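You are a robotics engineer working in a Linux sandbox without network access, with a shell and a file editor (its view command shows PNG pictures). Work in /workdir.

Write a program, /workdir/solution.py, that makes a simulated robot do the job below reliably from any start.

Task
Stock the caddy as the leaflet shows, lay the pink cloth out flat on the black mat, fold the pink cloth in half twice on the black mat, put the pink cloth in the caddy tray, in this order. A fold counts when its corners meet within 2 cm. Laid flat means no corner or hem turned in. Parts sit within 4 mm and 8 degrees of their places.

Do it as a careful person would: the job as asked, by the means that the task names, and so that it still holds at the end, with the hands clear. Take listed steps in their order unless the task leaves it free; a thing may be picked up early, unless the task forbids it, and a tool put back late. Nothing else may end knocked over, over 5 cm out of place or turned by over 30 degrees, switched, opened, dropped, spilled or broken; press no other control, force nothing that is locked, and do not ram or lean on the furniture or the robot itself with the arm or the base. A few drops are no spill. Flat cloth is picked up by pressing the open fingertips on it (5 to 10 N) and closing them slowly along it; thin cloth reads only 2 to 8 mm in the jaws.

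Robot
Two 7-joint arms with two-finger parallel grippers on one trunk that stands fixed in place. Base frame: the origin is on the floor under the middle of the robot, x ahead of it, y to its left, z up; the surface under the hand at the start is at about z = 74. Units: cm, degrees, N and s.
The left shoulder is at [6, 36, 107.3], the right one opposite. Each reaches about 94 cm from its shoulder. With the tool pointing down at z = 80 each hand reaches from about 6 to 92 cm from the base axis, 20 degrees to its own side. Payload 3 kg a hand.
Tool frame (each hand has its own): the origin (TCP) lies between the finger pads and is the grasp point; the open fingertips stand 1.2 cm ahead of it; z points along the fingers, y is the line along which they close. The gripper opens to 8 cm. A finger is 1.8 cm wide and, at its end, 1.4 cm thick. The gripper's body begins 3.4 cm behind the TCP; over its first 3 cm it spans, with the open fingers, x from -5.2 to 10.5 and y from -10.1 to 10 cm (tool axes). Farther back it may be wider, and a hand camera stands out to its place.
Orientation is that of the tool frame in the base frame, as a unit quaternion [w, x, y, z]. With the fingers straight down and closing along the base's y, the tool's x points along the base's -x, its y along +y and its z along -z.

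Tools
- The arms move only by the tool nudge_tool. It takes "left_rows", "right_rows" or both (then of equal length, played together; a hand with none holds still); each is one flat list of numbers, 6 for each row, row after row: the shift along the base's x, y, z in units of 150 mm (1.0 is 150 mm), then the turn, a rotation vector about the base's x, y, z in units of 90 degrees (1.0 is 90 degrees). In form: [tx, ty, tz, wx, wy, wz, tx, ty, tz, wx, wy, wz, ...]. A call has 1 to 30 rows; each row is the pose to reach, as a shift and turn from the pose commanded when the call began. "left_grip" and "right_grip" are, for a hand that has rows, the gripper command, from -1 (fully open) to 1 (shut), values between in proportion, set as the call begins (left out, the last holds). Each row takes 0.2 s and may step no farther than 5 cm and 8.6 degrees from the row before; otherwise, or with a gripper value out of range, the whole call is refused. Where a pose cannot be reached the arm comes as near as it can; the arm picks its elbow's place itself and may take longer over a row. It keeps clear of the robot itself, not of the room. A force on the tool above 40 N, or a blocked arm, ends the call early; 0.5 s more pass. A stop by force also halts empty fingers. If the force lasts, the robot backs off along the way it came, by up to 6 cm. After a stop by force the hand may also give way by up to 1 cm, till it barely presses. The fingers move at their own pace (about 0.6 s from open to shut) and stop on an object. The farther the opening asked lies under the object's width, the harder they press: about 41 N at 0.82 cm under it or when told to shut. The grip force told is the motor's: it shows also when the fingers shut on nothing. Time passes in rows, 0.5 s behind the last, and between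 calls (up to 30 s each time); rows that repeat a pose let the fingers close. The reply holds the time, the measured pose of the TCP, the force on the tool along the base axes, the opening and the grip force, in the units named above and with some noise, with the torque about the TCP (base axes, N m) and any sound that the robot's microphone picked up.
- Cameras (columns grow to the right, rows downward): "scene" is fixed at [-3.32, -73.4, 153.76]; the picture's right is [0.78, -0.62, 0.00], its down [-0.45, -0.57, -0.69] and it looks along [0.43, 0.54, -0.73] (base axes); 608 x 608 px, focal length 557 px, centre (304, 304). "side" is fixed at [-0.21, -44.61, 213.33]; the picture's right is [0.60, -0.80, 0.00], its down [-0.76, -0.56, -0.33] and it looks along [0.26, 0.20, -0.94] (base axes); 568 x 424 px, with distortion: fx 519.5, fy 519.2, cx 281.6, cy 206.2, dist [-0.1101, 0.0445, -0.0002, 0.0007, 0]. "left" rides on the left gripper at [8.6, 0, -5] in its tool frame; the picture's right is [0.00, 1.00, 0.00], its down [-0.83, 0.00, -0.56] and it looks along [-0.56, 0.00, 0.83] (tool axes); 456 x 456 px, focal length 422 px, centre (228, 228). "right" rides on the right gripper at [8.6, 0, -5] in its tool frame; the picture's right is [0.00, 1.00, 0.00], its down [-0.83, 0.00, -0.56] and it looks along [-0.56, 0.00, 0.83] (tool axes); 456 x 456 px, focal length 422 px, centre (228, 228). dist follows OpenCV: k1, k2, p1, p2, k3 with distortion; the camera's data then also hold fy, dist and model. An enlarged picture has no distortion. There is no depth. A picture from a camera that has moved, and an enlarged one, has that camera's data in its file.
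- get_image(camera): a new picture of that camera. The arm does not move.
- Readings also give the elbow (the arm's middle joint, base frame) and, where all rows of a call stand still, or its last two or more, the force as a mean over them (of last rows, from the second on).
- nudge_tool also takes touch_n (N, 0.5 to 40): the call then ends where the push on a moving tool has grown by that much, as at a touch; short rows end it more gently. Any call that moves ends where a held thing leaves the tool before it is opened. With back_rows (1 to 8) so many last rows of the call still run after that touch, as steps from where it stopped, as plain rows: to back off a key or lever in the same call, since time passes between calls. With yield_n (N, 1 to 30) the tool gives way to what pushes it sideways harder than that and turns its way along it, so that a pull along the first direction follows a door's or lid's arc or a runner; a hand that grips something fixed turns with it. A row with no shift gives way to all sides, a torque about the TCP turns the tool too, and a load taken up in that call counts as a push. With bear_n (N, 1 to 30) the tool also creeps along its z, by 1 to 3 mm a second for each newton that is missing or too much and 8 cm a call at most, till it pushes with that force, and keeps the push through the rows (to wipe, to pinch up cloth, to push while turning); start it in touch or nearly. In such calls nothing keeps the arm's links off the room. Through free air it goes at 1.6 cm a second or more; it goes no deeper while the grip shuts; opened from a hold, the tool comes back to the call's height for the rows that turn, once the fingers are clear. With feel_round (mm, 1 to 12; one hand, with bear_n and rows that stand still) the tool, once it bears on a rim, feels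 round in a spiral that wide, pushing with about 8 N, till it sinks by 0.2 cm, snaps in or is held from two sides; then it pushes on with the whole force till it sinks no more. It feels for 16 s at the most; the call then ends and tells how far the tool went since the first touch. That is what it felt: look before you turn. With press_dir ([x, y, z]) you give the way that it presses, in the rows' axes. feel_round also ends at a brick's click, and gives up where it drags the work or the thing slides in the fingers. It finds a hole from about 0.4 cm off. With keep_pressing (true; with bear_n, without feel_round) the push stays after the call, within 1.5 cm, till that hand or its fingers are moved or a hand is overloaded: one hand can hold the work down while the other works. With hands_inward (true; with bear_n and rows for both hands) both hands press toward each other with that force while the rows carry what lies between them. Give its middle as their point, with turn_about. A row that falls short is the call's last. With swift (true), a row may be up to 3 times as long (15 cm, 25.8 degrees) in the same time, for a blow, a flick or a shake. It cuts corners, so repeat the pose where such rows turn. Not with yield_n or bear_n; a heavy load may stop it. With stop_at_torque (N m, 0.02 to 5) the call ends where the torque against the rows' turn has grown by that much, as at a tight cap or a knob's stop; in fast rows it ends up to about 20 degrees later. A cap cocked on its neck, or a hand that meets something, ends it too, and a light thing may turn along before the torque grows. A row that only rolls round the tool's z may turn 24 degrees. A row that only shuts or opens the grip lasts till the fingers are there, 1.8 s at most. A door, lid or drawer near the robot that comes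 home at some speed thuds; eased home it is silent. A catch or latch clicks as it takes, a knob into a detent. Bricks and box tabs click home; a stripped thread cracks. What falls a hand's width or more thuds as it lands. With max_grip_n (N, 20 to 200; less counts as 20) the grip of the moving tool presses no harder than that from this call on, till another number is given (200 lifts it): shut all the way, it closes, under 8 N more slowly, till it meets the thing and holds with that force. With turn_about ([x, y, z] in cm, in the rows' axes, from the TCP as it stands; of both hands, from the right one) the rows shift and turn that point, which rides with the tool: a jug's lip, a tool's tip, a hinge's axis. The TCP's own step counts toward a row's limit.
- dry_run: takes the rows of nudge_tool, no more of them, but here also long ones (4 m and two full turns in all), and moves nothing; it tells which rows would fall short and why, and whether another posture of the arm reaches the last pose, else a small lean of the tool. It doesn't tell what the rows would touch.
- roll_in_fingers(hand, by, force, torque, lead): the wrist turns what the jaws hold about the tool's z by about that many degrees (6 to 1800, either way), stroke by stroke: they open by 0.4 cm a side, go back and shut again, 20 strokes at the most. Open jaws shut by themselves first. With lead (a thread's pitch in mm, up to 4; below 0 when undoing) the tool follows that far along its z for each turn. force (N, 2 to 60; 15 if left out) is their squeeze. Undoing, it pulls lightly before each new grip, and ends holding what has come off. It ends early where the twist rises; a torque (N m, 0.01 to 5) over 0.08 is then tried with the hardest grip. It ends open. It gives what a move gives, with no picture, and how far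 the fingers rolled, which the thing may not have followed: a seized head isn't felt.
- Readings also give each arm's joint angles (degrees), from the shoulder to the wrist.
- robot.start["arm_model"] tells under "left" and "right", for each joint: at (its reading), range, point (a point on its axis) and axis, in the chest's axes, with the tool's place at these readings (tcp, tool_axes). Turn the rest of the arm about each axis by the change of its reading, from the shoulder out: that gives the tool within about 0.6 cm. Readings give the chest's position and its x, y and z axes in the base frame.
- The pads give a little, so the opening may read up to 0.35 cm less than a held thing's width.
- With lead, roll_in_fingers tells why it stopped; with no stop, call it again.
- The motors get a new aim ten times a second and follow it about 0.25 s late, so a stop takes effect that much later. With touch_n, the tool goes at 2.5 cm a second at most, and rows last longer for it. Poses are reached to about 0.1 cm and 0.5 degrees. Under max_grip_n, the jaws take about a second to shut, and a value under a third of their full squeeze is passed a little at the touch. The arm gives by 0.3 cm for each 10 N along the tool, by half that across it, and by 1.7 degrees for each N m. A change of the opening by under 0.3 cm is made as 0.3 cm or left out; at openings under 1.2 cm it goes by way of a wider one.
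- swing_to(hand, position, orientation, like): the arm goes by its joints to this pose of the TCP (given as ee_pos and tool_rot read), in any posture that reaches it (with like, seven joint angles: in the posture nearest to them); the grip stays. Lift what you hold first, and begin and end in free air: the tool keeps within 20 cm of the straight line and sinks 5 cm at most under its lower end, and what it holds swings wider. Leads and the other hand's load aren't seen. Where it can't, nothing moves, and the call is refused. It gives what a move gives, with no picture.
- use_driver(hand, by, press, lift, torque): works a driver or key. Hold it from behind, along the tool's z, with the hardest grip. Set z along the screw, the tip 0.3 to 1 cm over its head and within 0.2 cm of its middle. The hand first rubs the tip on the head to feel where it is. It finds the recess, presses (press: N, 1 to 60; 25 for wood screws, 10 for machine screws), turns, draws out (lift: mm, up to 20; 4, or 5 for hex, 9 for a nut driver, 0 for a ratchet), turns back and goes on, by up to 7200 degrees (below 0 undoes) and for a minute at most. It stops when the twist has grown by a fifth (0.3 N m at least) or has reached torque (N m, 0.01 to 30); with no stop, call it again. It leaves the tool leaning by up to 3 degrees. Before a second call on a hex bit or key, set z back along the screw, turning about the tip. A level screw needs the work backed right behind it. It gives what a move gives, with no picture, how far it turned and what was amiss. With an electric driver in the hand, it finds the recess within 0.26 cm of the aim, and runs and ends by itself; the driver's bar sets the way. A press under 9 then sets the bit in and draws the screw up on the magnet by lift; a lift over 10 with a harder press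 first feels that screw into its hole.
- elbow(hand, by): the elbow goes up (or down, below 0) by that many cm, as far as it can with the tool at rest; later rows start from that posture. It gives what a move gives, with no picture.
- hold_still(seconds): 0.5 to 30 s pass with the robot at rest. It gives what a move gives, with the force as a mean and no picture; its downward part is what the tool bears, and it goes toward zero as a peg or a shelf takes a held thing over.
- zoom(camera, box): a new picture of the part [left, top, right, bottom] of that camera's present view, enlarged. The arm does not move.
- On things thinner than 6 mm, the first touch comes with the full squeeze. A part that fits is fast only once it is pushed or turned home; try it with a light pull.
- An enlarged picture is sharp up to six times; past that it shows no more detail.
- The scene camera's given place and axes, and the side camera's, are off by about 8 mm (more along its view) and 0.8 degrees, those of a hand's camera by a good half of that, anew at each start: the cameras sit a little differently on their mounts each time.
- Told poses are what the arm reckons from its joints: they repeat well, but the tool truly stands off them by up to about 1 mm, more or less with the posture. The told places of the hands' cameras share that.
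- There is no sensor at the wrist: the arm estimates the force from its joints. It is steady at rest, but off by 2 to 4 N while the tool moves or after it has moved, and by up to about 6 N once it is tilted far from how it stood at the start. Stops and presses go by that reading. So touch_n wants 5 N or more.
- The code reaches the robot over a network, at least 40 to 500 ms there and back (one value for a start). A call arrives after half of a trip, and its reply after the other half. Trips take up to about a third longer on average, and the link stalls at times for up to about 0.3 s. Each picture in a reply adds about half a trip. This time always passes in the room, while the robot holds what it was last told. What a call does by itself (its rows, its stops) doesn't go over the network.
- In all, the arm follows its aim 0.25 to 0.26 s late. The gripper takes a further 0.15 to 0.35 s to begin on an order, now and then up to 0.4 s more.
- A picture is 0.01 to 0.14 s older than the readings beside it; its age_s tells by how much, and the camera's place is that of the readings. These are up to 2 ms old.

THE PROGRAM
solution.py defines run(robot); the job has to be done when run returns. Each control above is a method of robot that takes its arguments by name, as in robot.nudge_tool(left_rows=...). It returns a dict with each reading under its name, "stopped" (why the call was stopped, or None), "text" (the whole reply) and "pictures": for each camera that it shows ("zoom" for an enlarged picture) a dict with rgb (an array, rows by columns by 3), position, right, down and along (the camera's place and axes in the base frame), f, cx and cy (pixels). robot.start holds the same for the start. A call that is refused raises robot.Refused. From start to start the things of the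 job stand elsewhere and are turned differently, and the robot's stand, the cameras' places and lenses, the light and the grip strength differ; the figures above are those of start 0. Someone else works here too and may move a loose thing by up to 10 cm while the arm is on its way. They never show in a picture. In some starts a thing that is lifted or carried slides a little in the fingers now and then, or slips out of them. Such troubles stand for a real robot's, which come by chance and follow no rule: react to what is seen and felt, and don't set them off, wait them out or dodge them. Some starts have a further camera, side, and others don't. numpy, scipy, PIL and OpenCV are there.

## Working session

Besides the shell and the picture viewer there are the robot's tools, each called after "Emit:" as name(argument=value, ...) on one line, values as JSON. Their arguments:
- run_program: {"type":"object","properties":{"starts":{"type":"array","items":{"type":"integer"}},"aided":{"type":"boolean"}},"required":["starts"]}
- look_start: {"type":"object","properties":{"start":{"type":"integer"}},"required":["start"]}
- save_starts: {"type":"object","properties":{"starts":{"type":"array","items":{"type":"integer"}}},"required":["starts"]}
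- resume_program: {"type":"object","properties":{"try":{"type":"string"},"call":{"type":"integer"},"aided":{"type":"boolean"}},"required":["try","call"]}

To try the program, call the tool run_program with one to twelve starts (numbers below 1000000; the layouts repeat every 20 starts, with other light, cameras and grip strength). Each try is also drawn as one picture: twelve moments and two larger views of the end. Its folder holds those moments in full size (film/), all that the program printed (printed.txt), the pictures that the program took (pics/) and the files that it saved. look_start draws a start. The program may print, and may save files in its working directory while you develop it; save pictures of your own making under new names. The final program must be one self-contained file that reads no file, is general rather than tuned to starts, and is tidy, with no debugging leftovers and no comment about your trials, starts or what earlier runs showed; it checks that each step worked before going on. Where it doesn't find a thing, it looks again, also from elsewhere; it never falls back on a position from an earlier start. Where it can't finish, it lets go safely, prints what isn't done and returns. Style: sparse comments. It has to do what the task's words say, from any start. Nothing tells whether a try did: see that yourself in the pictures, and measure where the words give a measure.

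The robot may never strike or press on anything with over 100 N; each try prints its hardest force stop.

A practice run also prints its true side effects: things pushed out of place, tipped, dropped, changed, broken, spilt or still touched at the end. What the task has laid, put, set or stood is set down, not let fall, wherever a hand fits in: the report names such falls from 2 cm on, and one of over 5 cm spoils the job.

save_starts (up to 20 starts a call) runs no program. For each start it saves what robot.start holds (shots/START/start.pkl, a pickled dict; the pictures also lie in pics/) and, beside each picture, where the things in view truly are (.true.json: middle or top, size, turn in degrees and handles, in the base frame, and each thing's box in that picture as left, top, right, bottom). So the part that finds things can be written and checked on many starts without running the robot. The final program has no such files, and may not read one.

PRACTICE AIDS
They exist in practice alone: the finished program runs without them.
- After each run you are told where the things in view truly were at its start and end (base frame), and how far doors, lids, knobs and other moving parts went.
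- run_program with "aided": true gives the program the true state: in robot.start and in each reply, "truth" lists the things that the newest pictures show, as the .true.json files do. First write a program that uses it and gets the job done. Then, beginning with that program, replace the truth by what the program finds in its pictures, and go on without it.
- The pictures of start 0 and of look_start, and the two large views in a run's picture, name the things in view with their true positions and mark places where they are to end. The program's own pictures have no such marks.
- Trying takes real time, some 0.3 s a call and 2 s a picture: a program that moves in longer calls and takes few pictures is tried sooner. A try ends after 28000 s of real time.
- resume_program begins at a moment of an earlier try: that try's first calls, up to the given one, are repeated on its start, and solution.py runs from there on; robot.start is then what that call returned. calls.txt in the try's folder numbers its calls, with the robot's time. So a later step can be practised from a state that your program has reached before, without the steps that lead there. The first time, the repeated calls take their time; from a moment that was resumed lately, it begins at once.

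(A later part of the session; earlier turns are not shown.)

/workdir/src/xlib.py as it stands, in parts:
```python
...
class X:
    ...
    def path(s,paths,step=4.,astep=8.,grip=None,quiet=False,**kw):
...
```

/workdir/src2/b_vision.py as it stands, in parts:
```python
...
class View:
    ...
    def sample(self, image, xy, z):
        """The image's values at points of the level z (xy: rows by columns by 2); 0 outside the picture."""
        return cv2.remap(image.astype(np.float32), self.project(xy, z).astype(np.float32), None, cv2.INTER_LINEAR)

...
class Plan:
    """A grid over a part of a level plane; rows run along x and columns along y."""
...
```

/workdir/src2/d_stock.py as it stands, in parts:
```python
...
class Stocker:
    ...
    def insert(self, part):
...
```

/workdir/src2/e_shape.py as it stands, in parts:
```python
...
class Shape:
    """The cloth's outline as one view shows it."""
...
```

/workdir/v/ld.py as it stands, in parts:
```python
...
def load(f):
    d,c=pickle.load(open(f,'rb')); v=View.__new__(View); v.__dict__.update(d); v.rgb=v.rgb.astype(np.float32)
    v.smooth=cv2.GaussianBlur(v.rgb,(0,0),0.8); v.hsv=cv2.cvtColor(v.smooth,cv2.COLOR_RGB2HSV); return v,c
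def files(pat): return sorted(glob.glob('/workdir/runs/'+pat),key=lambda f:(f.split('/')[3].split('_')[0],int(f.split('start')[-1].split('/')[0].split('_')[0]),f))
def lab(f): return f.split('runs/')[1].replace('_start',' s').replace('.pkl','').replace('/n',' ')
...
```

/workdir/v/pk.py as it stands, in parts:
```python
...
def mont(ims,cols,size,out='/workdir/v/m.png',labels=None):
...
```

```bash
cd /workdir && cat src2/e_shape.py src2/f_hands.py src2/g_spread.py
```

```text
# ---------------------------------------------------------------- the cloth in pictures

CLOTH = 30.0
CLOTH_LEVEL = MAT_TOP + 0.1
PINCH_OPENING = 4.5


def pink_mask(view):
    red, green, blue = cv2.split(view.smooth)
    excess, share = red - green, (red - green) / (red + green + 8)
    pink = view.hue_mask(295, 358, 0.14) & (excess > 14)
    if pink.sum() < 200:
        return np.zeros_like(pink)
    nearby = cv2.dilate(excess, np.ones((7, 7), np.uint8))
    coloured = cv2.dilate((share > 0.55 * np.median(share[pink])).astype(np.uint8), np.ones((5, 5), np.uint8)) > 0
    return coloured & (excess > np.maximum(0.3 * nearby, 7)) & (blue > 0.93 * green) & view.clear


class Shape:
    """The cloth's outline as one view shows it."""

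    def __init__(self, view, level=CLOTH_LEVEL):
        self.view = view
        self.plan = plan = Plan(view.ground(view.centre, level), 42, 0.1)
        outlines = plan.outlines(plan.opened(view.sample(pink_mask(view), plan.xy, level) > 0.5, 0.1))
        self.area = signed_area(outlines[0]) if outlines else 0.0
        if self.area < 15:
            return
        self.outline = outlines[0]
        cells = np.round((self.outline - plan.origin)[:, ::-1] / plan.cell).astype(np.int32)
        self.mask = cv2.fillPoly(np.zeros(plan.xy.shape[:2], np.uint8), [cells], 1)
        self.depth = cv2.distanceTransform(self.mask, cv2.DIST_L2, 5) * plan.cell
        self.centre = plan.xy[self.mask > 0].mean(0)
        self.in_view = cv2.erode(view.sees(plan.xy, level).astype(np.uint8), plan.disc(0.5))
        self.whole = plan.at(self.in_view, self.outline).all()

    def extreme(self, direction):
        along = self.outline @ unit(direction)
        return self.outline[along > along.max() - 0.12].mean(0)

    def inward(self, tip, radius=6.0):
        near = (self.mask > 0) & (np.linalg.norm(self.plan.xy - tip, axis=2) < radius)
        return bearing(self.plan.xy[near].mean(0) - tip)

    def tips(self):
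        """The outline's pointed places, those that stick out most first."""
        points = self.outline
        ahead, behind = np.roll(points, -35, 0) - points, np.roll(points, 35, 0) - points
        angle = np.degrees(np.arctan2(cross(ahead, behind), (ahead * behind).sum(1))) % 360
        sharp = np.flatnonzero((angle == ndimage.minimum_filter1d(angle, 50, mode="wrap")) & (angle < 135))
        reach = {k: norm(points[k] - self.centre) + 0.3 * points[k][1] - max(angle[k] - 95, 0) / 8 for k in sharp}
        return [points[k] for k in sorted(reach, key=reach.get, reverse=True)] + [self.centre]

    def room(self, spots, yaw):
        """How far inside the outline the edges of both open fingertips come down, for a pinch at each spot."""
        return np.array([self.plan.at(self.depth, spots + side * (PINCH_OPENING / 2 + 0.5) * heading(yaw + 90)
                                      + edge * heading(yaw)) for side in (-1, 1) for edge in (-0.45, 0.45)])

    def pinch_near(self, tip, yaw):
        """The place near tip where both fingertips come down on cloth, or astride a narrow end."""
        spots = Plan(tip, 6, 0.15).xy.reshape(-1, 2)
        middle, distance = self.plan.at(self.depth, spots), np.linalg.norm(spots - tip, axis=1)
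        cost = np.abs(distance - 3.3) + 5 * np.maximum(distance - 4.2, 0) - 1.5 * np.minimum(middle, 1.5)
        return spots[np.argmin(cost + 1.5 * np.maximum(0.4 - self.room(spots, yaw), 0).sum(0))]

    def pinch_inside(self, corner, yaw):
        """The place nearest to the corner where both fingertips are well on the cloth."""
        spots = Plan(corner, 9, 0.1).xy.reshape(-1, 2)
        short = np.maximum(0.9 - self.room(spots, yaw).min(0), 0)
        return spots[np.argmin(np.linalg.norm(spots - corner, axis=1) + 30 * short)]

    def corners(self, box):
        """The outermost points toward the box's near right, far right, far left and near left."""
        return np.array([self.extreme(a * box.u + b * box.v) for a, b in ((-1, -1), (1, -1), (1, 1), (-1, 1))])

    def hem_at(self, point, outward):
        """Where the line through point in this direction leaves the cloth."""
        line = point + np.outer(np.arange(-8, 8, 0.05), outward)
        inside = np.flatnonzero(self.plan.at(self.mask, line))
        return line[inside[-1]] if len(inside) else point


# ---------------------------------------------------------------- handling cloth

EMPTY = 0.13
LAY_RUN = (0.0, 3.5, 8.5, 19.5, 45.0)
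LAY_HEIGHT = (3.4, 5.3, 8.8, 18.8, 46.0)


class Handler:
    """The ways of taking, carrying and putting down the cloth."""

    def __init__(self, bench):
        self.bench, self.arms, self.mat = bench, bench.arms, bench.mat
        self.holding = set()
        self.last_seen = self.mat.point(0, 25)

    def see(self, near=None, distance=50):
        """The whole cloth from above, with both hands free."""
        spots = [self.last_seen if near is None else near] + [self.mat.point(0, v) for v in (0, 35, -35)]
        for spot in spots:
            for extra in (0, 6, 12):
                hand = min(HANDS, key=lambda h: norm(spot - SHOULDER[h][:2]) - 12 * SIDE[h])
                aside = self.bench.rest_pose(OTHER[hand])
                aside[1] = SIDE[hand] * min(SIDE[hand] * aside[1], SIDE[hand] * spot[1] - 42)
                self.bench.travel({hand: look_pose(hand, spot + vec(2, 0), TABLE, distance + extra),
                                   OTHER[hand]: aside}, opening=8)
                shape = Shape(self.bench.view(hand))
                if shape.area < 15:
                    break
                spot = self.last_seen = shape.centre
                if shape.whole or extra == 12:
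                    return shape
        raise Failed("the pink cloth was not found")

    def see_tip(self, hand, near, direction):
        """The cloth's end in this direction, while the other hand holds it."""
        for _ in range(3):
            shape = Shape(self.bench.look(hand, near, TABLE, 34))
            if shape.area < 15:
                near = near - 10 * direction
                continue
            near = shape.extreme(direction)
            if shape.plan.at(shape.in_view, near + 2 * direction):
                return shape, near
        raise Failed("the cloth's end was not seen")

    def press(self, hands, deeper=0.15):
        """Feels for the surface with each hand, then bears on it with a few newtons."""
        for hand in hands:
            start = self.arms.aim[hand]
            self.arms.move(hand, at_height(start, TABLE + 0.6), step=0.3, touch_n=5)
            self.arms.aim[hand] = at_height(start, self.arms.aim[hand][2])
        self.arms.follow({h: [shifted(self.arms.aim[h], dz=-deeper)] for h in hands})

    def shut(self, hands):
        for _ in range(4):
            if not self.arms.set_opening(hands, 0, rows=2):
                break
            self.arms.follow({h: [shifted(self.arms.aim[h], dz=-0.08)] for h in hands})

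    def pinch(self, grips, opening=PINCH_OPENING, height=TABLE + 3.2, in_turn=False):
        self.bench.travel({h: at_height(p, height) for h, p in grips.items()}, opening=opening)
        for missing in [[h] for h in grips] if in_turn else [list(grips)]:
            for deeper in (0.15, 0.2, 0.25):
                self.press(missing, deeper)
                self.shut(missing)
                self.arms.follow({h: [shifted(self.arms.aim[h], dz=0.1 if in_turn else 0.9)] for h in missing})
                self.holding |= {h for h in missing if self.arms.width(h) >= EMPTY}
                missing = [h for h in missing if h not in self.holding]
                if not missing:
                    break
                self.arms.follow({h: [shifted(self.arms.aim[h], dz=0.8)] for h in missing})
                self.arms.set_opening(missing, opening)
            else:
                raise Failed("the fingers did not get hold of the cloth")

    def carry(self, paths, step=3.0, **options):
        """Follows the paths, leaning the hands where the reach needs it, and checks that the cloth is still held."""
        paths = {h: [leaned(h, p) for p in path] for h, path in paths.items()}
        stopped = self.arms.follow(paths, step=step, **options)
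        if any(self.arms.width(h) < EMPTY - 0.03 for h in self.holding):
            raise Failed("the cloth slipped out of the fingers")
        if stopped and "touch_n" not in options:
            raise Failed(stopped)
        return stopped

    def side_by_side(self, middle, gap, z, yaws):
        return {h: pose(middle + SIDE[h] * gap / 2 * self.mat.v, z, self.mat.yaw + yaws[h]) for h in HANDS}

    def gap(self):
        return norm(self.arms.aim[LEFT][:2] - self.arms.aim[RIGHT][:2])

    def stretch(self, middle, gap, most, z, yaws, pull=5):
        """Lifts the cloth with both hands and draws them apart till it is taut. Returns their distance."""
        start = self.side_by_side(middle, gap, z, yaws)
        rise = {h: at_height((self.arms.aim[h] * 3 + start[h]) / 4, (self.arms.aim[h][2] + z) / 2) for h in HANDS}
        self.carry({h: [rise[h], start[h]] for h in HANDS})
        taut = self.carry({h: [p] for h, p in self.side_by_side(middle, most, z, yaws).items()}, step=0.22, touch_n=pull)
        return self.gap() - (0.4 if taut else 0)

    def lay(self, ends, direction, length):
        """Draws the hanging cloth onto the table, the hands coming down to their ends along direction."""
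        runs = [length] + [s for s in LAY_RUN[::-1] if s < length - 1]
        paths = {h: [at_height(shifted(end, *-direction * s), TABLE + np.interp(s, LAY_RUN, LAY_HEIGHT)) for s in runs]
                 for h, end in ends.items()}
        top = {h: shifted(path[0], dz=3) for h, path in paths.items()}
        self.carry({h: [at_height(self.arms.aim[h], max(self.arms.aim[h][2], top[h][2] - 12)), top[h]] for h in ends})
        self.carry(paths, step=2.0)

    def release(self, hands=HANDS, opening=4.0):
        hands = [h for h in hands if h in self.holding]
        if hands:
            self.holding -= set(hands)
            self.arms.set_opening(hands, opening, rows=2)
            self.arms.follow({h: [shifted(self.arms.aim[h], dz=8)] for h in hands})

    def put_down(self):
        """After a mishap: sets down on the mat whatever is still held."""
        held = [h for h in self.holding if self.arms.width(h) >= EMPTY - 0.03]
        if len(held) == 1:
            hand = held[0]
            self.bench.rest(OTHER[hand])
            goal = pose(self.mat.point(-6, 5 * SIDE[hand]), TABLE + 40, -60 * SIDE[hand])
            self.arms.move(hand, leaned(hand, at_height(self.arms.aim[hand], goal[2])), leaned(hand, goal), step=3)
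        if held:
            self.arms.follow({h: [leaned(h, at_height(self.arms.aim[h], TABLE + 6))] for h in held}, step=2.5)
            self.last_seen = np.mean([self.arms.aim[h][:2] for h in held], 0)
        self.release()

    def slide(self, starts, ends):
        """Presses the shut fingertips on the cloth's leading hem and draws it over the mat."""
        poses = {}
        for hand in starts:
            far = max((starts[hand], ends[hand]), key=lambda xy: abs(norm(xy - SHOULDER[hand][:2]) - 55))
            poses[hand] = leaned(hand, pose(far, TABLE + 1.7, self.mat.yaw), most=20, sideways=False)
        low = {h: lowest_point(poses[h]) for h in starts}
        self.bench.travel({h: vec(*starts[h] - low[h], TABLE + 2.8, *poses[h][3:]) for h in starts}, opening=0)
        self.press(list(starts), 0.12)
        levels = {h: self.arms.aim[h][2] for h in starts}
        for ease in (0, 0.05, 0.1):
            goals = {h: [vec(*ends[h] - low[h], levels[h] + ease, *poses[h][3:])] for h in starts}
            if not self.arms.follow(goals, step=0.6):
                break
        self.arms.follow({h: [shifted(self.arms.aim[h], dz=4)] for h in starts})


def lowest_point(p):
    """Where the fingertips touch down, from the TCP."""
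    return attitude(p).apply([0.9 * np.clip(p[4] / 4, -1, 1), 0, FINGERTIP])[:2]


# ---------------------------------------------------------------- laying the cloth flat

class Spreader:
    """Opens the crumpled cloth and lays it flat on the mat."""

    def __init__(self, handler):
        self.do, self.arms, self.mat = handler, handler.arms, handler.mat
        x, y = self.mat.centre
        self.home = self.mat.point(np.clip(55 - x, -2, 1), 1.8)
        self.work = vec(max(45, x - 10), np.clip(0, y + 7, y + 22))

    def take_tip(self, shape, tips):
        """Pinches one of the tips with the left hand. Returns the yaw at which the cloth trails to the right."""
        for tip in tips:
            inward = shape.inward(tip)
            yaw = wrap(inward + 35, 180) - 35
            grip = leaned(LEFT, pose(shape.pinch_near(tip, yaw), TABLE + 1.5, yaw), most=16, sideways=False)
            if stretch_of(LEFT, grip) < 70.5 and self.mat.local(grip[:2])[1] > -12:
                self.do.pinch({LEFT: grip}, height=TABLE + 7)
                return self.mat.yaw + (-90 if abs(wrap(yaw - inward)) < 90 else 70)
        raise Failed("no end of the cloth is in reach")

    def hold_diagonal(self, shape):
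        """Hung by one corner, the cloth trails the opposite one; hung by any other point, it trails some corner."""
        tips, end = shape.tips(), self.work + 21 * self.mat.v
        for _ in range(4):
            self.do.bench.rest(RIGHT)
            yaw = self.take_tip(shape, tips)
            self.do.lay({LEFT: pose(end, 0, yaw)}, self.mat.v, 41)
            shape, tip = self.do.see_tip(RIGHT, end - 31 * self.mat.v, -self.mat.v)
            self.note("kite", shape, tip, norm(tip - end))
            if norm(tip - end) > 31:
                turn = np.clip(shape.inward(tip), 60, 120)
                self.do.pinch({RIGHT: pose(shape.pinch_near(tip, turn), 0, turn)}, height=TABLE + 4)
                return {LEFT: yaw - self.mat.yaw, RIGHT: 90}
            self.do.release()
            tips = [tip]
        raise Failed("two opposite corners were not found")

    def note(self, *what):
        pass

    def open_out(self, shape):
        """The taut diagonal is laid as a triangle; its upper apex and one end of the diagonal are then neighbours."""
        yaws = self.hold_diagonal(shape)
        u, v = self.mat.u, self.mat.v
        apex = self.work - 7 * u + 3 * v
        gap = self.do.stretch(apex, self.do.gap() - 3, 37, TABLE + 29, yaws, pull=8)
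        self.note("diagonal", gap)
        if gap < 31:
            raise Failed("the hands do not hold opposite corners")
        ends = self.do.side_by_side(apex + 22 * u, gap, 0, yaws)
        ends[RIGHT][4] = 15
        self.do.lay(ends, u, 24)
        self.do.release([LEFT])
        shape, tip = self.do.see_tip(LEFT, apex + 5 * u + 4 * v, -u)
        self.note("triangle", shape, tip)
        yaw = np.clip(shape.inward(tip), -30, 10)
        self.do.pinch({LEFT: pose(shape.pinch_near(tip, yaw), 0, yaw)}, height=TABLE + 4)
        yaws = {LEFT: -50, RIGHT: 50}
        end = self.mat.point(min(-16, 48.5 - self.mat.centre[0]), 6)
        gap = self.do.stretch(end + 15 * u, 20, 28, TABLE + 36, yaws)
        self.note("edge", gap)
        self.do.lay(self.do.side_by_side(end, gap, 0, yaws), -u, 28)
        self.do.release()

    def lay_again(self, shape, end, direction):
        """Takes the two corners that lie in this direction and draws the cloth out behind them."""
        corners = shape.corners(self.mat)
        corners = dict(zip((RIGHT, LEFT), corners[[1, 2] if direction @ self.mat.u > 0 else [0, 3]]))
        turn = np.clip(wrap(bearing(corners[LEFT] - corners[RIGHT]) - 90), -25, 25)
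        self.do.pinch({h: pose(shape.pinch_inside(corners[h], turn - 90 * SIDE[h]), 0, turn - 90 * SIDE[h]) for h in HANDS})
        yaws = {LEFT: -90, RIGHT: 90}
        gap = self.do.stretch(end - 16 * direction, min(self.do.gap(), 26) - 1, 28, TABLE + 33, yaws)
        self.note("edge", gap)
        self.do.lay(self.do.side_by_side(end, gap, 0, yaws), direction, 28)
        self.do.release()

    def draw_home(self, shape):
        """Draws the cloth to its place by the far hem, which unrolls what is tucked under the near one."""
        _, right, left, _ = shape.corners(self.mat)
        along = unit(left - right)
        inward = vec(-along[1], along[0])
        reach = max(norm(left - right) / 2 - 3, 11.5)
        starts = {h: shape.hem_at((left + right) / 2 + SIDE[h] * reach * along, -inward) + 1.1 * inward for h in HANDS}
        ends = {h: self.home + (CLOTH / 2 - 1.1) * self.mat.u + SIDE[h] * reach * self.mat.v for h in HANDS}
        self.do.slide(starts, ends)
```

```bash
cd /workdir && cat src2/h_fold.py src2/t_dev.py src2/t_run.py mk2.sh lg.sh v/notes.py v/ld.py
```

```text
# ---------------------------------------------------------------- folding and stowing

# The hands' way while the hanging fold is drawn out: distance past the middle of where it comes to lie, and height.
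FOLD_WAY = ((-10.0, 19.0), (-10.0, 16.0), (-5.0, 11.0), (1.0, 5.5), (5.0, 3.5), (6.5, 2.7))
STOW_WAY = ((-8.5, 17.0), (-7.0, 14.0), (-2.5, 9.0), (1.5, 5.5), (4.5, 4.0), (5.5, 3.3))


class Folder:
    """Folds by pinching both ends of the fold line, lifting till the halves hang together, and drawing them out."""

    def __init__(self, handler, home):
        self.do, self.arms, self.mat, self.home = handler, handler.arms, handler.mat, home

    def draw_out(self, middle, direction, thickness=0.0):
        """Lays what hangs between the hands with its middle here and the fold toward direction."""
        held = {h: self.arms.aim[h] for h in HANDS}
        across = vec(-direction[1], direction[0])
        span = held[LEFT][:2] - held[RIGHT][:2]
        across *= np.sign(across @ span)
        turn = wrap(bearing(across) - bearing(span))
        paths = {h: [shifted(p, dz=9)] for h, p in held.items()}
        for hand, p in held.items():
            line = middle + SIDE[hand] * across * norm(span) / 2
            paths[hand] += [pose(line + s * direction, TABLE + z + thickness, p[3] + turn, p[4]) for s, z in FOLD_WAY]
        self.do.carry({h: path[:2] for h, path in paths.items()}, step=2.0)
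        self.do.carry({h: path[2:] for h, path in paths.items()}, step=1.5)
        self.do.release()

    def first_grips(self, shape):
        box = Box.around(shape.outline)
        far = LEFT if box.centre[1] > 0 else RIGHT
        grips = {}
        for hand, side in ((OTHER[far], -1), (far, 1)):
            spot = shape.hem_at(box.point(side * CLOTH / 2, 0.0), side * box.u) - side * 1.3 * box.u
            worst = pose(spot - SIDE[hand] * 8 * box.v, TABLE + 2, box.yaw)
            grip = pose(spot, 0, box.yaw, 15 if side < 0 else leaned(hand, worst, 16, False)[4])
            grips[hand] = shifted(grip, *-lowest_point(grip))
        return grips

    def fold_first(self, shape):
        self.do.pinch(self.first_grips(shape))
        self.draw_out(self.home, -self.mat.v)

    def second_grips(self, shape):
        box = Box.around(shape.outline)
        grips = {}
        for hand, inside, pitch in ((LEFT, 0.3, 15), (RIGHT, 0.6, 8)):
            out = SIDE[hand] * box.v
            grip = pose(shape.hem_at(box.centre + CLOTH / 4 * out, out) - inside * out, 0, bearing(-out), pitch)
            grips[hand] = shifted(grip, *-lowest_point(grip))
        return grips

    def fold_second(self, shape):
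        grips = self.second_grips(shape)
        self.do.pinch(grips, opening=5, in_turn=True)
        self.draw_out(self.home - (3.5 + np.clip(self.home[0] - 60, 0, 3)) * self.mat.u, -self.mat.u, 0.2)

    def stow(self, shape, tray):
        """Scoops up the last fold, one finger on the mat and one on the cloth, and draws it out in the tray."""
        box = Box.around(shape.outline)
        edge = shape.hem_at(box.point(-box.size[0] / 2, 0), -box.u)
        self.do.bench.rest(LEFT)
        self.do.bench.travel({RIGHT: pose(edge + 2.0 * box.u, TABLE + 4, box.yaw + 90, 0, 2)}, opening=5)
        self.do.press([RIGHT], 0.12)
        for opening in np.arange(4.3, 0.7, -0.7):
            self.arms.move(RIGHT, shifted(self.arms.aim[RIGHT], *0.35 * box.u), opening=opening)
        self.do.shut([RIGHT])
        self.do.holding.add(RIGHT)
        self.note("scooped", self.arms.width(RIGHT))
        held = self.arms.aim[RIGHT]
        way = [pose(tray.centre - s * tray.u, TABLE + z, tray.yaw + 90) for s, z in STOW_WAY]
        self.do.carry({RIGHT: [shifted(held, *6 * box.u, 10), at_height(shifted(held, *10 * box.u), TABLE + 30),
                               at_height(way[0], TABLE + 30), shifted(way[0], dz=4)]}, step=2.0)
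        self.do.carry({RIGHT: way}, step=1.5)
        self.do.release(opening=3)

    def note(self, *what):
        pass

import pickle, time, os
np.set_printoptions(precision=1,suppress=True,linewidth=200)
LOG=open('log.txt','w')
def log(*a):
    LOG.write(' '.join(str(round(float(x),2)) if isinstance(x,(float,np.floating)) else str(x).replace('\n','') for x in a)+'\n'); LOG.flush()
class Spy:
    def __init__(s,r):
        s.r=r; s.start=r.start; s.Refused=r.Refused; s.T={t['name']:t for t in r.start.get('truth',[])}; s.t=r.start.get('time',0); s.n=0; s.k=0
        if 'left_ee_pos' not in s.start: s.start=r.hold_still(seconds=0.5); s.n+=1
    def __getattr__(s,n):
        f=getattr(s.r,n)
        def g(**k):
            o=f(**k); s.n+=1
            for t in o.get('truth',[]): s.T[t['name']]=t
            s.t=o.get('time',s.t)
            if o.get('stopped') and ('touch_n' not in k or '40 N' in o['stopped'] or 'left the' in o['stopped']): log('   !',s.t,o['stopped'][:75])
            if 'feel_round' in k: log('   feel',o['text'].split('time:')[0][:200],o['right_ee_pos'])
            return o
        return g
    def cloth(s):
        c=s.T.get('pink cloth')
        return (np.array(c['own_corners']).round(1).tolist(),c['lies_open'],c['top_z']) if c else None
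    def note(s,tag,*w):
        rest=[]
        for x in w:
            if isinstance(x,(Shape,View)):
                v=x.view if isinstance(x,Shape) else x
                im=v.rgb.clip(0,255).astype(np.uint8)[...,::-1].copy()
                for y in w:
                    if isinstance(y,np.ndarray) and y.shape[-1]==2:
                        for p in v.project(y.reshape(-1,2),74.4): cv2.circle(im,tuple(int(t) for t in p),3,(0,255,255),1)
                c=s.T.get('pink cloth')
                if c:
                    for i,q in enumerate(c['own_corners']):
                        p=v.project(vec(*q[:2]),q[2]); cv2.drawMarker(im,tuple(int(t) for t in np.clip(p,-999,999)),(255,255,0),cv2.MARKER_CROSS,6)
                cv2.imwrite(f'n{s.k:02d}_{tag}.png',im); pickle.dump((v.__dict__|{'smooth':None,'hsv':None,'rgb':v.rgb.astype(np.uint8)},c),open(f'n{s.k:02d}_{tag}.pkl','wb')); s.k+=1
                if isinstance(x,Shape): rest.append(f'area {x.area/900:.3f}')
            else: rest.append(x)
        log(f'[{s.n}] {s.t:.0f}',tag,*rest,'|',s.cloth())
def setup(robot,stock=True):
    R=Spy(robot); B=Bench(R)
    of=B.arms.follow
    def follow(paths,**k):
        r=of(paths,**k)
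        if r=='out of reach': log('   ! reach',R.t,{h:(p[-1].round(0).tolist(),B.arms.aim[h].round(0).tolist(),round(stretch_of(h,p[-1])),B.arms.reading[h+'_joint angles']) for h,p in paths.items()})
        return r
    B.arms.follow=follow
    st=STATES.get(f"{robot.start.get('time',0):.1f}")
    if st: B.mat=Box(*st['mat']); B.caddy=Box(*st['caddy']); B.mounts={h:np.array(m) for h,m in st['mounts'].items()}
    else:
        B.survey()
        if stock and R.start.get('time',0)<5: Stocker(B).run()
        else: B.locate_caddy()
    log('STATE',repr(dict(mat=(B.mat.centre.tolist(),float(B.mat.yaw),B.mat.size.tolist()),caddy=(B.caddy.centre.tolist(),float(B.caddy.yaw),B.caddy.size.tolist()),mounts={h:m.tolist() for h,m in B.mounts.items()})))
    H=Handler(B); op=H.pinch
    def pinch(g,**k):
        try: op(g,**k)
        finally: log('   pinch',{h:(B.arms.aim[h].round(1).tolist(),B.arms.width(h)) for h in g})
    H.pinch=pinch
    return R,B,H
def run(robot):
    try:
        R,B,H=setup(robot,False)
        S=Spreader(H); S.note=R.note; F=Folder(H,S.home); F.note=R.note
        u=B.mat.u
        def see(tag,d=50):
            sh=H.see(S.home,d); R.note(tag,sh,sh.corners(B.mat),Box.around(sh.outline).size); return sh
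        sh=H.see(); R.note('pile',sh,np.array(sh.tips()[:1]))
        for k in range(3):
            try: S.open_out(sh); break
            except Failed as e: log('FAILED',e); H.put_down(); sh=H.see()
        sh=see('laid1')
        S.lay_again(sh,B.mat.point(min(10,74-B.mat.centre[0]),6),u); sh=see('laid2')
        S.lay_again(sh,S.home-18.5*u,-u); sh=see('laid3')
        S.draw_home(sh); sh=see('flat',42)
        F.fold_first(sh); sh=see('fold1',36)
        F.fold_second(sh); sh=see('fold2',28)
        F.stow(sh,Box(B.caddy.point(0,-2.7),B.caddy.yaw,(18.6,18.6)))
        R.note('tray',B.look(RIGHT,B.caddy.point(0,-2.7),TABLE,32))
    except Failed as e: print('FAILED',e); log('FAILED',e)
#!/bin/bash
# mk2.sh testfile [try:call ...]
cd /workdir; T=${1:-src2/t_run.py}; shift
python3 - "$@" > /tmp/states.py <<'PY'
import sys
S={}
for a in sys.argv[1:]:
    r,c=a.split(':'); t=[l.split()[1] for l in open(f'/workdir/runs/{r}/calls.txt') if l.split()[0]==c][0]
    S[t]=eval([l for l in open(f'/workdir/runs/{r}/log.txt') if l.startswith('STATE')][0][6:])
print('STATES=',repr(S))
PY
cat src2/[a-s]_*.py /tmp/states.py src2/t_dev.py $T > solution.py; python3 -m pyflakes solution.py 2>/dev/null | grep -v "imported but" ; python3 -c "import ast;ast.parse(open('/workdir/solution.py').read())"
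#!/bin/bash
# lg.sh RUN [regex] [width]
for d in $(ls -d /workdir/runs/$1* | sort -V); do echo "== ${d##*/}"; grep -v ^STATE $d/log.txt | grep -E "${2:-.}" | cut -c1-${3:-230}; done
import sys,glob,cv2,re,os
sys.path.insert(0,'/workdir/v'); from pk import mont
# notes.py RUNS(comma) regex cols size
ims=[];lab=[]
for r in sys.argv[1].split(','):
  for d in sorted(glob.glob(f'/workdir/runs/{r}*'),key=lambda d:int(d.split('start')[-1])):
    for f in sorted(glob.glob(d+'/n*.png')):
        if re.search(sys.argv[2],os.path.basename(f)): ims.append(cv2.imread(f)[...,::-1]); lab.append(d.split('start')[-1]+' '+os.path.basename(f)[1:-4])
mont(ims,int(sys.argv[3]),int(sys.argv[4]),labels=lab)
import sys,glob,pickle,numpy as np,cv2
sys.path.insert(0,'/workdir/v')
from pk import mont
G={}
exec(''.join(open(f).read() for f in sorted(glob.glob('/workdir/src2/[a-s]_*.py'))),G)
globals().update({k:v for k,v in G.items() if not k.startswith('__')})
def load(f):
    d,c=pickle.load(open(f,'rb')); v=View.__new__(View); v.__dict__.update(d); v.rgb=v.rgb.astype(np.float32)
    v.smooth=cv2.GaussianBlur(v.rgb,(0,0),0.8); v.hsv=cv2.cvtColor(v.smooth,cv2.COLOR_RGB2HSV); return v,c
def files(pat): return sorted(glob.glob('/workdir/runs/'+pat),key=lambda f:(f.split('/')[3].split('_')[0],int(f.split('start')[-1].split('/')[0].split('_')[0]),f))
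def lab(f): return f.split('runs/')[1].replace('_start',' s').replace('.pkl','').replace('/n',' ')
def dots(im,v,P,z=74.4,r=2,col=(255,255,0)):
    for p in v.project(np.reshape(P,(-1,2)),z): cv2.circle(im,tuple(int(round(t)) for t in p),r,col,-1)
```

```bash
cd /workdir && ./lg.sh 050 'laid|flat|fold' 260 | head -70; ls runs/050_start9
```

```text
== 050_start0
[69] 134 laid1 area 0.915 [[ 29.1 -15. ] [ 57.5 -13.9] [ 57.8  13.4] [ 28.9  12.8]] [29.8 29.9] | ([[29.2, -15.2, 74.6], [28.9, 12.7, 75.0], [57.8, 13.6, 74.5], [55.2, -13.1, 75.3]], 0.94, 76.1)
[86] 175 laid2 area 0.879 [[ 32.9 -17.3] [ 59.6 -18.2] [ 59.2  12.8] [ 33.2  12. ]] [27.7 31.5] | ([[33.0, -17.4, 74.4], [33.0, 12.0, 74.5], [59.4, 11.7, 74.3], [59.4, -15.0, 77.2]], 0.89, 77.2)
[105] 214 laid3 area 0.900 [[ 28.5 -20.7] [ 54.1 -20.2] [ 55.8   8.3] [ 28.5   8.7]] [27.9 30.2] | ([[29.9, -21.1, 74.1], [29.9, 8.4, 74.1], [55.7, 8.2, 74.5], [53.3, -18.8, 75.8]], 0.92, 75.8)
[117] 235 flat area 0.901 [[ 29.  -20.4] [ 54.6 -19.6] [ 57.9   8.1] [ 29.8   9.1]] [28.6 30.2] | ([[29.6, -20.6, 74.1], [30.1, 8.6, 74.1], [57.9, 8.0, 74.6], [53.5, -18.8, 75.5]], 0.92, 76.1)
[146] 318 fold1 area 0.483 [[ 33.6 -13.1] [ 59.8 -12.9] [ 50.5   4.6] [ 30.7  -0.5]] [30.  20.3] | ([[38.5, -0.7, 74.4], [32.9, -0.8, 74.4], [50.3, 4.1, 74.9], [58.8, -10.5, 75.9]], 0.48, 77.8)
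[165] 358 fold2 area 0.333 [[ 37.8 -16.6] [ 51.1 -20.4] [ 51.3  -2.9] [ 37.3   2.2]] [15.8 26.8] | ([[52.6, -10.2, 75.8], [47.7, -5.7, 74.8], [41.3, 5.5, 74.6], [47.5, -16.7, 76.6]], 0.33, 77.7)
== 050_start1
[74] 150 laid1 area 0.660 [[ 40.2 -15.8] [ 63.7 -10.7] [ 65.4  15.7] [ 40.7  12. ]] [29.9 27.6] | ([[40.0, -16.3, 75.0], [40.8, 12.0, 76.1], [65.5, 15.8, 74.2], [61.5, -11.7, 74.4]], 0.7, 77.4)
[89] 186 laid2 area 0.841 [[ 42.7 -17.1] [ 70.4 -17.6] [ 70.8  10.9] [ 44.8  12.1]] [27.9 30.4] | ([[42.7, -17.2, 74.6], [44.6, 12.2, 74.1], [70.8, 10.6, 75.1], [70.4, -17.5, 74.8]], 0.85, 77.3)
[106] 225 laid3 area 0.856 [[ 36.8 -21.5] [ 62.5 -19.7] [ 61.4   9.7] [ 36.4   8.6]] [26.7 30.4] | ([[37.3, -21.2, 74.1], [39.2, 7.8, 74.3], [61.2, 9.8, 74.7], [62.5, -19.8, 74.6]], 0.88, 77.0)
[119] 248 flat area 0.864 [[ 37.2 -21.3] [ 63.1 -19.8] [ 62.8   9.6] [ 36.8   8.5]] [27.7 30.2] | ([[37.2, -21.1, 74.1], [39.4, 7.9, 74.4], [62.7, 9.5, 74.8], [63.0, -19.9, 74.7]], 0.9, 76.9)
== 050_start3
[74] 133 laid1 area 0.542 [[46.6  3.8] [70.5 21.2] [73.6 31.3] [45.3 32. ]] [28.6 29.1] | ([[46.4, 3.7, 74.1], [55.7, 18.2, 74.8], [73.5, 31.0, 75.1], [45.2, 31.9, 74.5]], 0.56, 77.5)
[109] 211 laid2 area 0.736 [[44.4  6.9] [74.   8.4] [75.7 29.9] [51.  27.6]] [31.9 26.1] | ([[44.4, 6.8, 74.0], [65.9, 8.9, 74.4], [76.6, 28.1, 74.8], [58.1, 30.7, 74.2]], 0.74, 77.6)
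== 050_start6
[142] 317 laid1 area 0.904 [[ 38.1 -19.2] [ 66.1 -21.9] [ 68.6   7. ] [ 39.9   8.5]] [29.8 29.5] | ([[38.0, -19.2, 75.1], [39.9, 8.6, 74.1], [68.9, 6.9, 74.1], [66.1, -22.2, 74.4]], 0.94, 75.9)
[157] 356 laid2 area 0.853 [[ 42.7 -21.4] [ 69.3 -21.4] [ 69.3   8.4] [ 43.2   6.4]] [27.  30.5] | ([[42.7, -21.5, 74.8], [44.5, 6.2, 74.1], [69.1, 8.0, 74.1], [69.5, -21.2, 74.4]], 0.88, 77.1)
[174] 396 laid3 area 0.863 [[ 37.  -25.8] [ 62.6 -24.9] [ 62.7   4.5] [ 37.    4.8]] [26.5 30.8] | ([[37.0, -25.3, 74.1], [38.1, 3.1, 74.8], [62.7, 4.3, 74.4], [62.8, -25.0, 74.4]], 0.9, 77.0)
[187] 418 flat area 0.935 [[ 36.2 -24. ] [ 63.9 -25. ] [ 65.7   4. ] [ 36.9   4. ]] [29.9 29.8] | ([[34.7, -24.0, 74.1], [37.8, 3.3, 74.1], [65.8, 3.9, 74.4], [63.9, -25.2, 74.4]], 0.97, 75.2)
[224] 515 fold1 area 0.499 [[ 40.1 -18.1] [ 69.2 -12.7] [ 65.2  -6.9] [ 46.2   0.1]] [25.6 25.6] | ([[53.6, -8.4, 74.4], [39.6, -11.6, 75.0], [55.2, 2.5, 74.4], [71.4, -11.0, 74.4]], 0.55, 78.0)
== 050_start9
[67] 152 laid1 area 0.737 [[34.6 -1.2] [60.   2.1] [61.2 28.9] [36.5 24.6]] [30.9 27. ] | ([[35.2, -1.0, 76.2], [39.8, 25.3, 75.1], [61.3, 29.1, 74.3], [58.1, 3.0, 75.4]], 0.75, 77.0)
[84] 200 laid2 area 0.869 [[38.1 -1.5] [64.4 -2.4] [65.1 26.9] [39.8 27.9]] [27.5 30.4] | ([[38.4, -1.4, 75.3], [39.6, 28.1, 74.1], [62.6, 26.3, 74.1], [64.4, -0.6, 76.3]], 0.87, 77.1)
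[101] 247 laid3 area 0.900 [[33.8 -6.1] [60.5 -4.7] [61.  23.4] [33.9 24.2]] [28.3 30.7] | ([[32.7, -5.1, 74.1], [35.5, 23.4, 74.7], [60.9, 23.3, 74.5], [59.3, -3.8, 75.9]], 0.9, 76.9)
[109] 268 flat area 0.991 [[35.9 -7.9] [65.7 -5.2] [63.7 23.3] [34.8 21.7]] [30.4 30.4] | ([[36.4, -7.8, 75.0], [34.6, 21.6, 74.1], [63.6, 23.1, 74.6], [64.6, -4.5, 76.0]], 0.99, 76.0)
[121] 303 fold1 area 0.509 [[38.3  0.8] [68.8  0.7] [68.7 15.8] [38.8 15.7]] [30.8 15.6] | ([[38.9, 15.2, 74.4], [39.0, 15.5, 74.5], [68.3, 15.5, 75.4], [67.7, 15.3, 74.4]], 0.52, 75.5)
[136] 344 fold2 area 0.342 [[43.2  1.3] [60.6 -2.6] [57.4 15.6] [42.2 16.3]] [21.  20.8] | ([[54.9, 2.7, 74.4], [57.0, 15.1, 74.6], [57.4, 15.4, 74.7], [62.1, 0.9, 75.4]], 0.33, 78.5)
== 050_start12
[66] 146 laid1 area 0.719 [[ 35.1 -30.8] [ 59.9 -26.7] [ 62.7  -1.9] [ 34.   -3.3]] [29.2 27.7] | ([[35.2, -31.2, 75.0], [33.9, -3.1, 74.5], [62.7, -1.8, 74.8], [59.2, -23.3, 74.4]], 0.76, 76.6)
[81] 187 laid2 area 0.834 [[ 37.6 -33.5] [ 64.  -29.9] [ 64.1  -3.5] [ 38.3  -4.4]] [27.5 30.1] | ([[37.7, -33.5, 74.4], [38.0, -4.1, 74.1], [64.8, -4.2, 74.5], [62.6, -26.6, 74.4]], 0.86, 77.3)
[104] 238 laid3 area 0.869 [[ 33.8 -35.9] [ 60.1 -32. ] [ 58.9  -4.9] [ 32.4  -5.8]] [27.3 30.3] | ([[34.9, -35.3, 74.1], [34.6, -6.0, 74.1], [58.9, -4.7, 74.6], [60.2, -31.9, 74.4]], 0.88, 77.0)
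[114] 262 flat area 0.891 [[ 32.4 -33.3] [ 60.3 -31.7] [ 63.9  -6.4] [ 34.9  -4.9]] [29.4 30.3] | ([[32.2, -33.4, 74.1], [34.7, -4.7, 74.2], [63.9, -6.3, 74.5], [60.0, -31.7, 74.4]], 0.91, 75.9)
[132] 310 fold1 area 0.472 [[ 39.7 -29.2] [ 67.8 -29.5] [ 67.9 -13.4] [ 40.  -13.5]] [29.6 16.3] | ([[40.2, -13.5, 74.8], [39.1, -16.2, 74.4], [68.0, -13.3, 74.4], [67.2, -18.7, 75.6]], 0.49, 77.1)
[149] 353 fold2 area 0.301 [[ 44.3 -28.2] [ 59.4 -31.1] [ 55.8 -12.9] [ 42.4 -15.5]] [19.3 20.1] | ([[55.7, -21.2, 74.4], [57.0, -16.6, 74.6], [55.8, -12.7, 74.4], [62.9, -26.1, 74.9]], 0.32, 77.9)
== 050_start13
[137] 304 laid1 area 0.662 [[ 35.4 -19.8] [ 59.8 -16.4] [ 62.2   5.6] [ 34.5   5.6]] [28.4 27.1] | ([[57.9, 5.7, 74.2], [58.4, -16.2, 74.4], [35.4, -19.6, 75.0], [37.1, 7.0, 75.6]], 0.68, 78.0)
[154] 346 laid2 area 0.740 [[ 37.7 -18.9] [ 64.9 -19.4] [ 65.6   4.7] [ 39.4   5.7]] [27.6 25.5] | ([[62.2, 4.1, 74.4], [64.0, -18.7, 75.3], [37.8, -18.8, 74.8], [39.9, 5.0, 74.4]], 0.75, 78.3)
[171] 384 laid3 area 0.724 [[ 34.1 -23.8] [ 60.5 -21. ] [ 59.2   2.3] [ 35.6   4.1]] [26.9 28.1] | ([[58.7, 1.3, 74.4], [60.7, -21.0, 74.4], [33.8, -23.4, 74.1], [35.9, 3.8, 75.9]], 0.74, 78.4)
[184] 407 flat area 0.728 [[ 34.1 -24. ] [ 61.  -21.1] [ 58.1   2.6] [ 35.7   4.2]] [27.2 28.3] | ([[58.7, 1.3, 74.4], [61.2, -21.1, 74.4], [33.8, -23.4, 74.2], [35.9, 3.8, 75.8]], 0.74, 77.6)
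[200] 444 fold1 area 0.497 [[ 40.2 -17.7] [ 67.3 -18.7] [ 66.   -2.2] [ 39.6  -4.3]] [28.  17.6] | ([[66.0, -2.2, 74.8], [65.7, -11.1, 75.0], [41.6, -11.5, 76.8], [38.0, -5.6, 75.7]], 0.52, 77.4)
[217] 485 fold2 area 0.328 [[ 43.9 -19.4] [ 58.8 -22.9] [ 57.6  -4.4] [ 43.   -2.2]] [16.7 23.1] | ([[54.3, -1.4, 74.9], [58.2, -22.1, 76.9], [56.9, -11.6, 74.7], [57.7, -4.4, 74.4]], 0.33, 78.9)
== 050_start14
[81] 178 laid1 area 0.918 [[ 43.7 -15.1] [ 73.  -15.5] [ 72.6  13.7] [ 44.3  12.2]] [30.1 29.8] | ([[43.6, -15.1, 74.8], [44.0, 12.2, 74.9], [72.8, 14.2, 74.1], [72.9, -15.3, 74.4]], 0.94, 75.7)
[96] 219 laid2 area 0.878 [[ 48.1 -17. ] [ 74.9 -17.8] [ 74.9  13.2] [ 48.5  12. ]] [27.2 31.2] | ([[47.9, -16.9, 74.6], [48.2, 12.3, 74.3], [74.2, 12.5, 74.4], [73.0, -16.7, 74.4]], 0.88, 77.2)
[113] 260 laid3 area 0.867 [[ 41.6 -20.4] [ 67.9 -19.5] [ 66.3   9.6] [ 40.6   8.5]] [27.4 30.1] | ([[40.4, -19.5, 74.2], [39.5, 7.6, 73.6], [66.2, 10.0, 74.4], [67.9, -19.4, 74.4]], 0.9, 76.9)
[125] 286 flat area 0.970 [[ 45.5 -24.2] [ 74.9 -20.5] [ 69.8   8.7] [ 42.3   4.4]] [30.1 30.3] | ([[45.4, -24.1, 74.6], [40.8, 4.3, 74.5], [69.5, 8.8, 74.4], [74.8, -20.3, 74.4]], 0.99, 75.2)
calls.txt
film
film.png
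log.txt
n00_pile.pkl
n00_pile.png
n01_kite.pkl
n01_kite.png
n02_triangle.pkl
n02_triangle.png
n03_laid1.pkl
n03_laid1.png
n04_laid2.pkl
n04_laid2.png
n05_laid3.pkl
n05_laid3.png
n06_flat.pkl
n06_flat.png
n07_fold1.pkl
n07_fold1.png
n08_fold2.pkl
n08_fold2.png
n09_tray.pkl
n09_tray.png
pics
printed.txt
solution.py
```

```bash
cd /workdir && cat v/pk.py | head -40; python3 - <<'E'
import sys; sys.path.insert(0,'v')
from ld import *
ims=[];L=[]
for s in (0,9,12,13):
  for f in files(f'050_start{s}/n*.pkl'):
    if not any(t in f for t in ('laid','flat')): continue
    v,c=load(f); sh=Shape(v)
    P=Plan(sh.centre,19,0.12)
    im=np.dstack([v.sample(v.rgb[...,k],P.xy,74.4) for k in range(3)])[::-1,::-1]
    im=np.ascontiguousarray(im.clip(0,255).astype(np.uint8))
    for q in c[0] if isinstance(c,tuple) else c['own_corners']:
        i=(len(im)-1-(np.array(q[:2])-P.origin)/P.cell); cv2.circle(im,(int(i[1]),int(i[0])),2,(0,255,255),-1)
    ims.append(im); L.append(lab(f))
mont(ims,4,320,labels=L)
E
```

```text
import pickle,sys,glob,cv2,numpy as np
def mont(ims,cols,size,out='/workdir/v/m.png',labels=None):
    o=[]
    for i,im in enumerate(ims):
        if im.ndim==2: im=np.dstack([im]*3)
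        im=np.ascontiguousarray(im[...,::-1]).astype(np.uint8); h,w=im.shape[:2]; s=size/max(h,w)
        im=cv2.resize(im,(int(round(w*s)),int(round(h*s))),interpolation=cv2.INTER_AREA if s<1 else cv2.INTER_CUBIC)
        c=np.zeros((size,size,3),np.uint8); c[:im.shape[0],:im.shape[1]]=im
        if labels: cv2.putText(c,str(labels[i]),(4,14),0,.5,(0,255,255),1)
        o.append(c)
    while len(o)%cols: o.append(np.zeros_like(o[0]))
    cv2.imwrite(out,np.vstack([np.hstack(o[i:i+cols]) for i in range(0,len(o),cols)]))
if __name__=='__main__':
    ims=[]
    for tag in sys.argv[2:]:
        for f in sorted(glob.glob(f'/workdir/runs/{sys.argv[1]}_*/data.pkl')):
            P=pickle.load(open(f,'rb'))[0]
            ims.append([p for p in P if p['tag']==tag][0]['rgb'])
    mont(ims,6,300)
```

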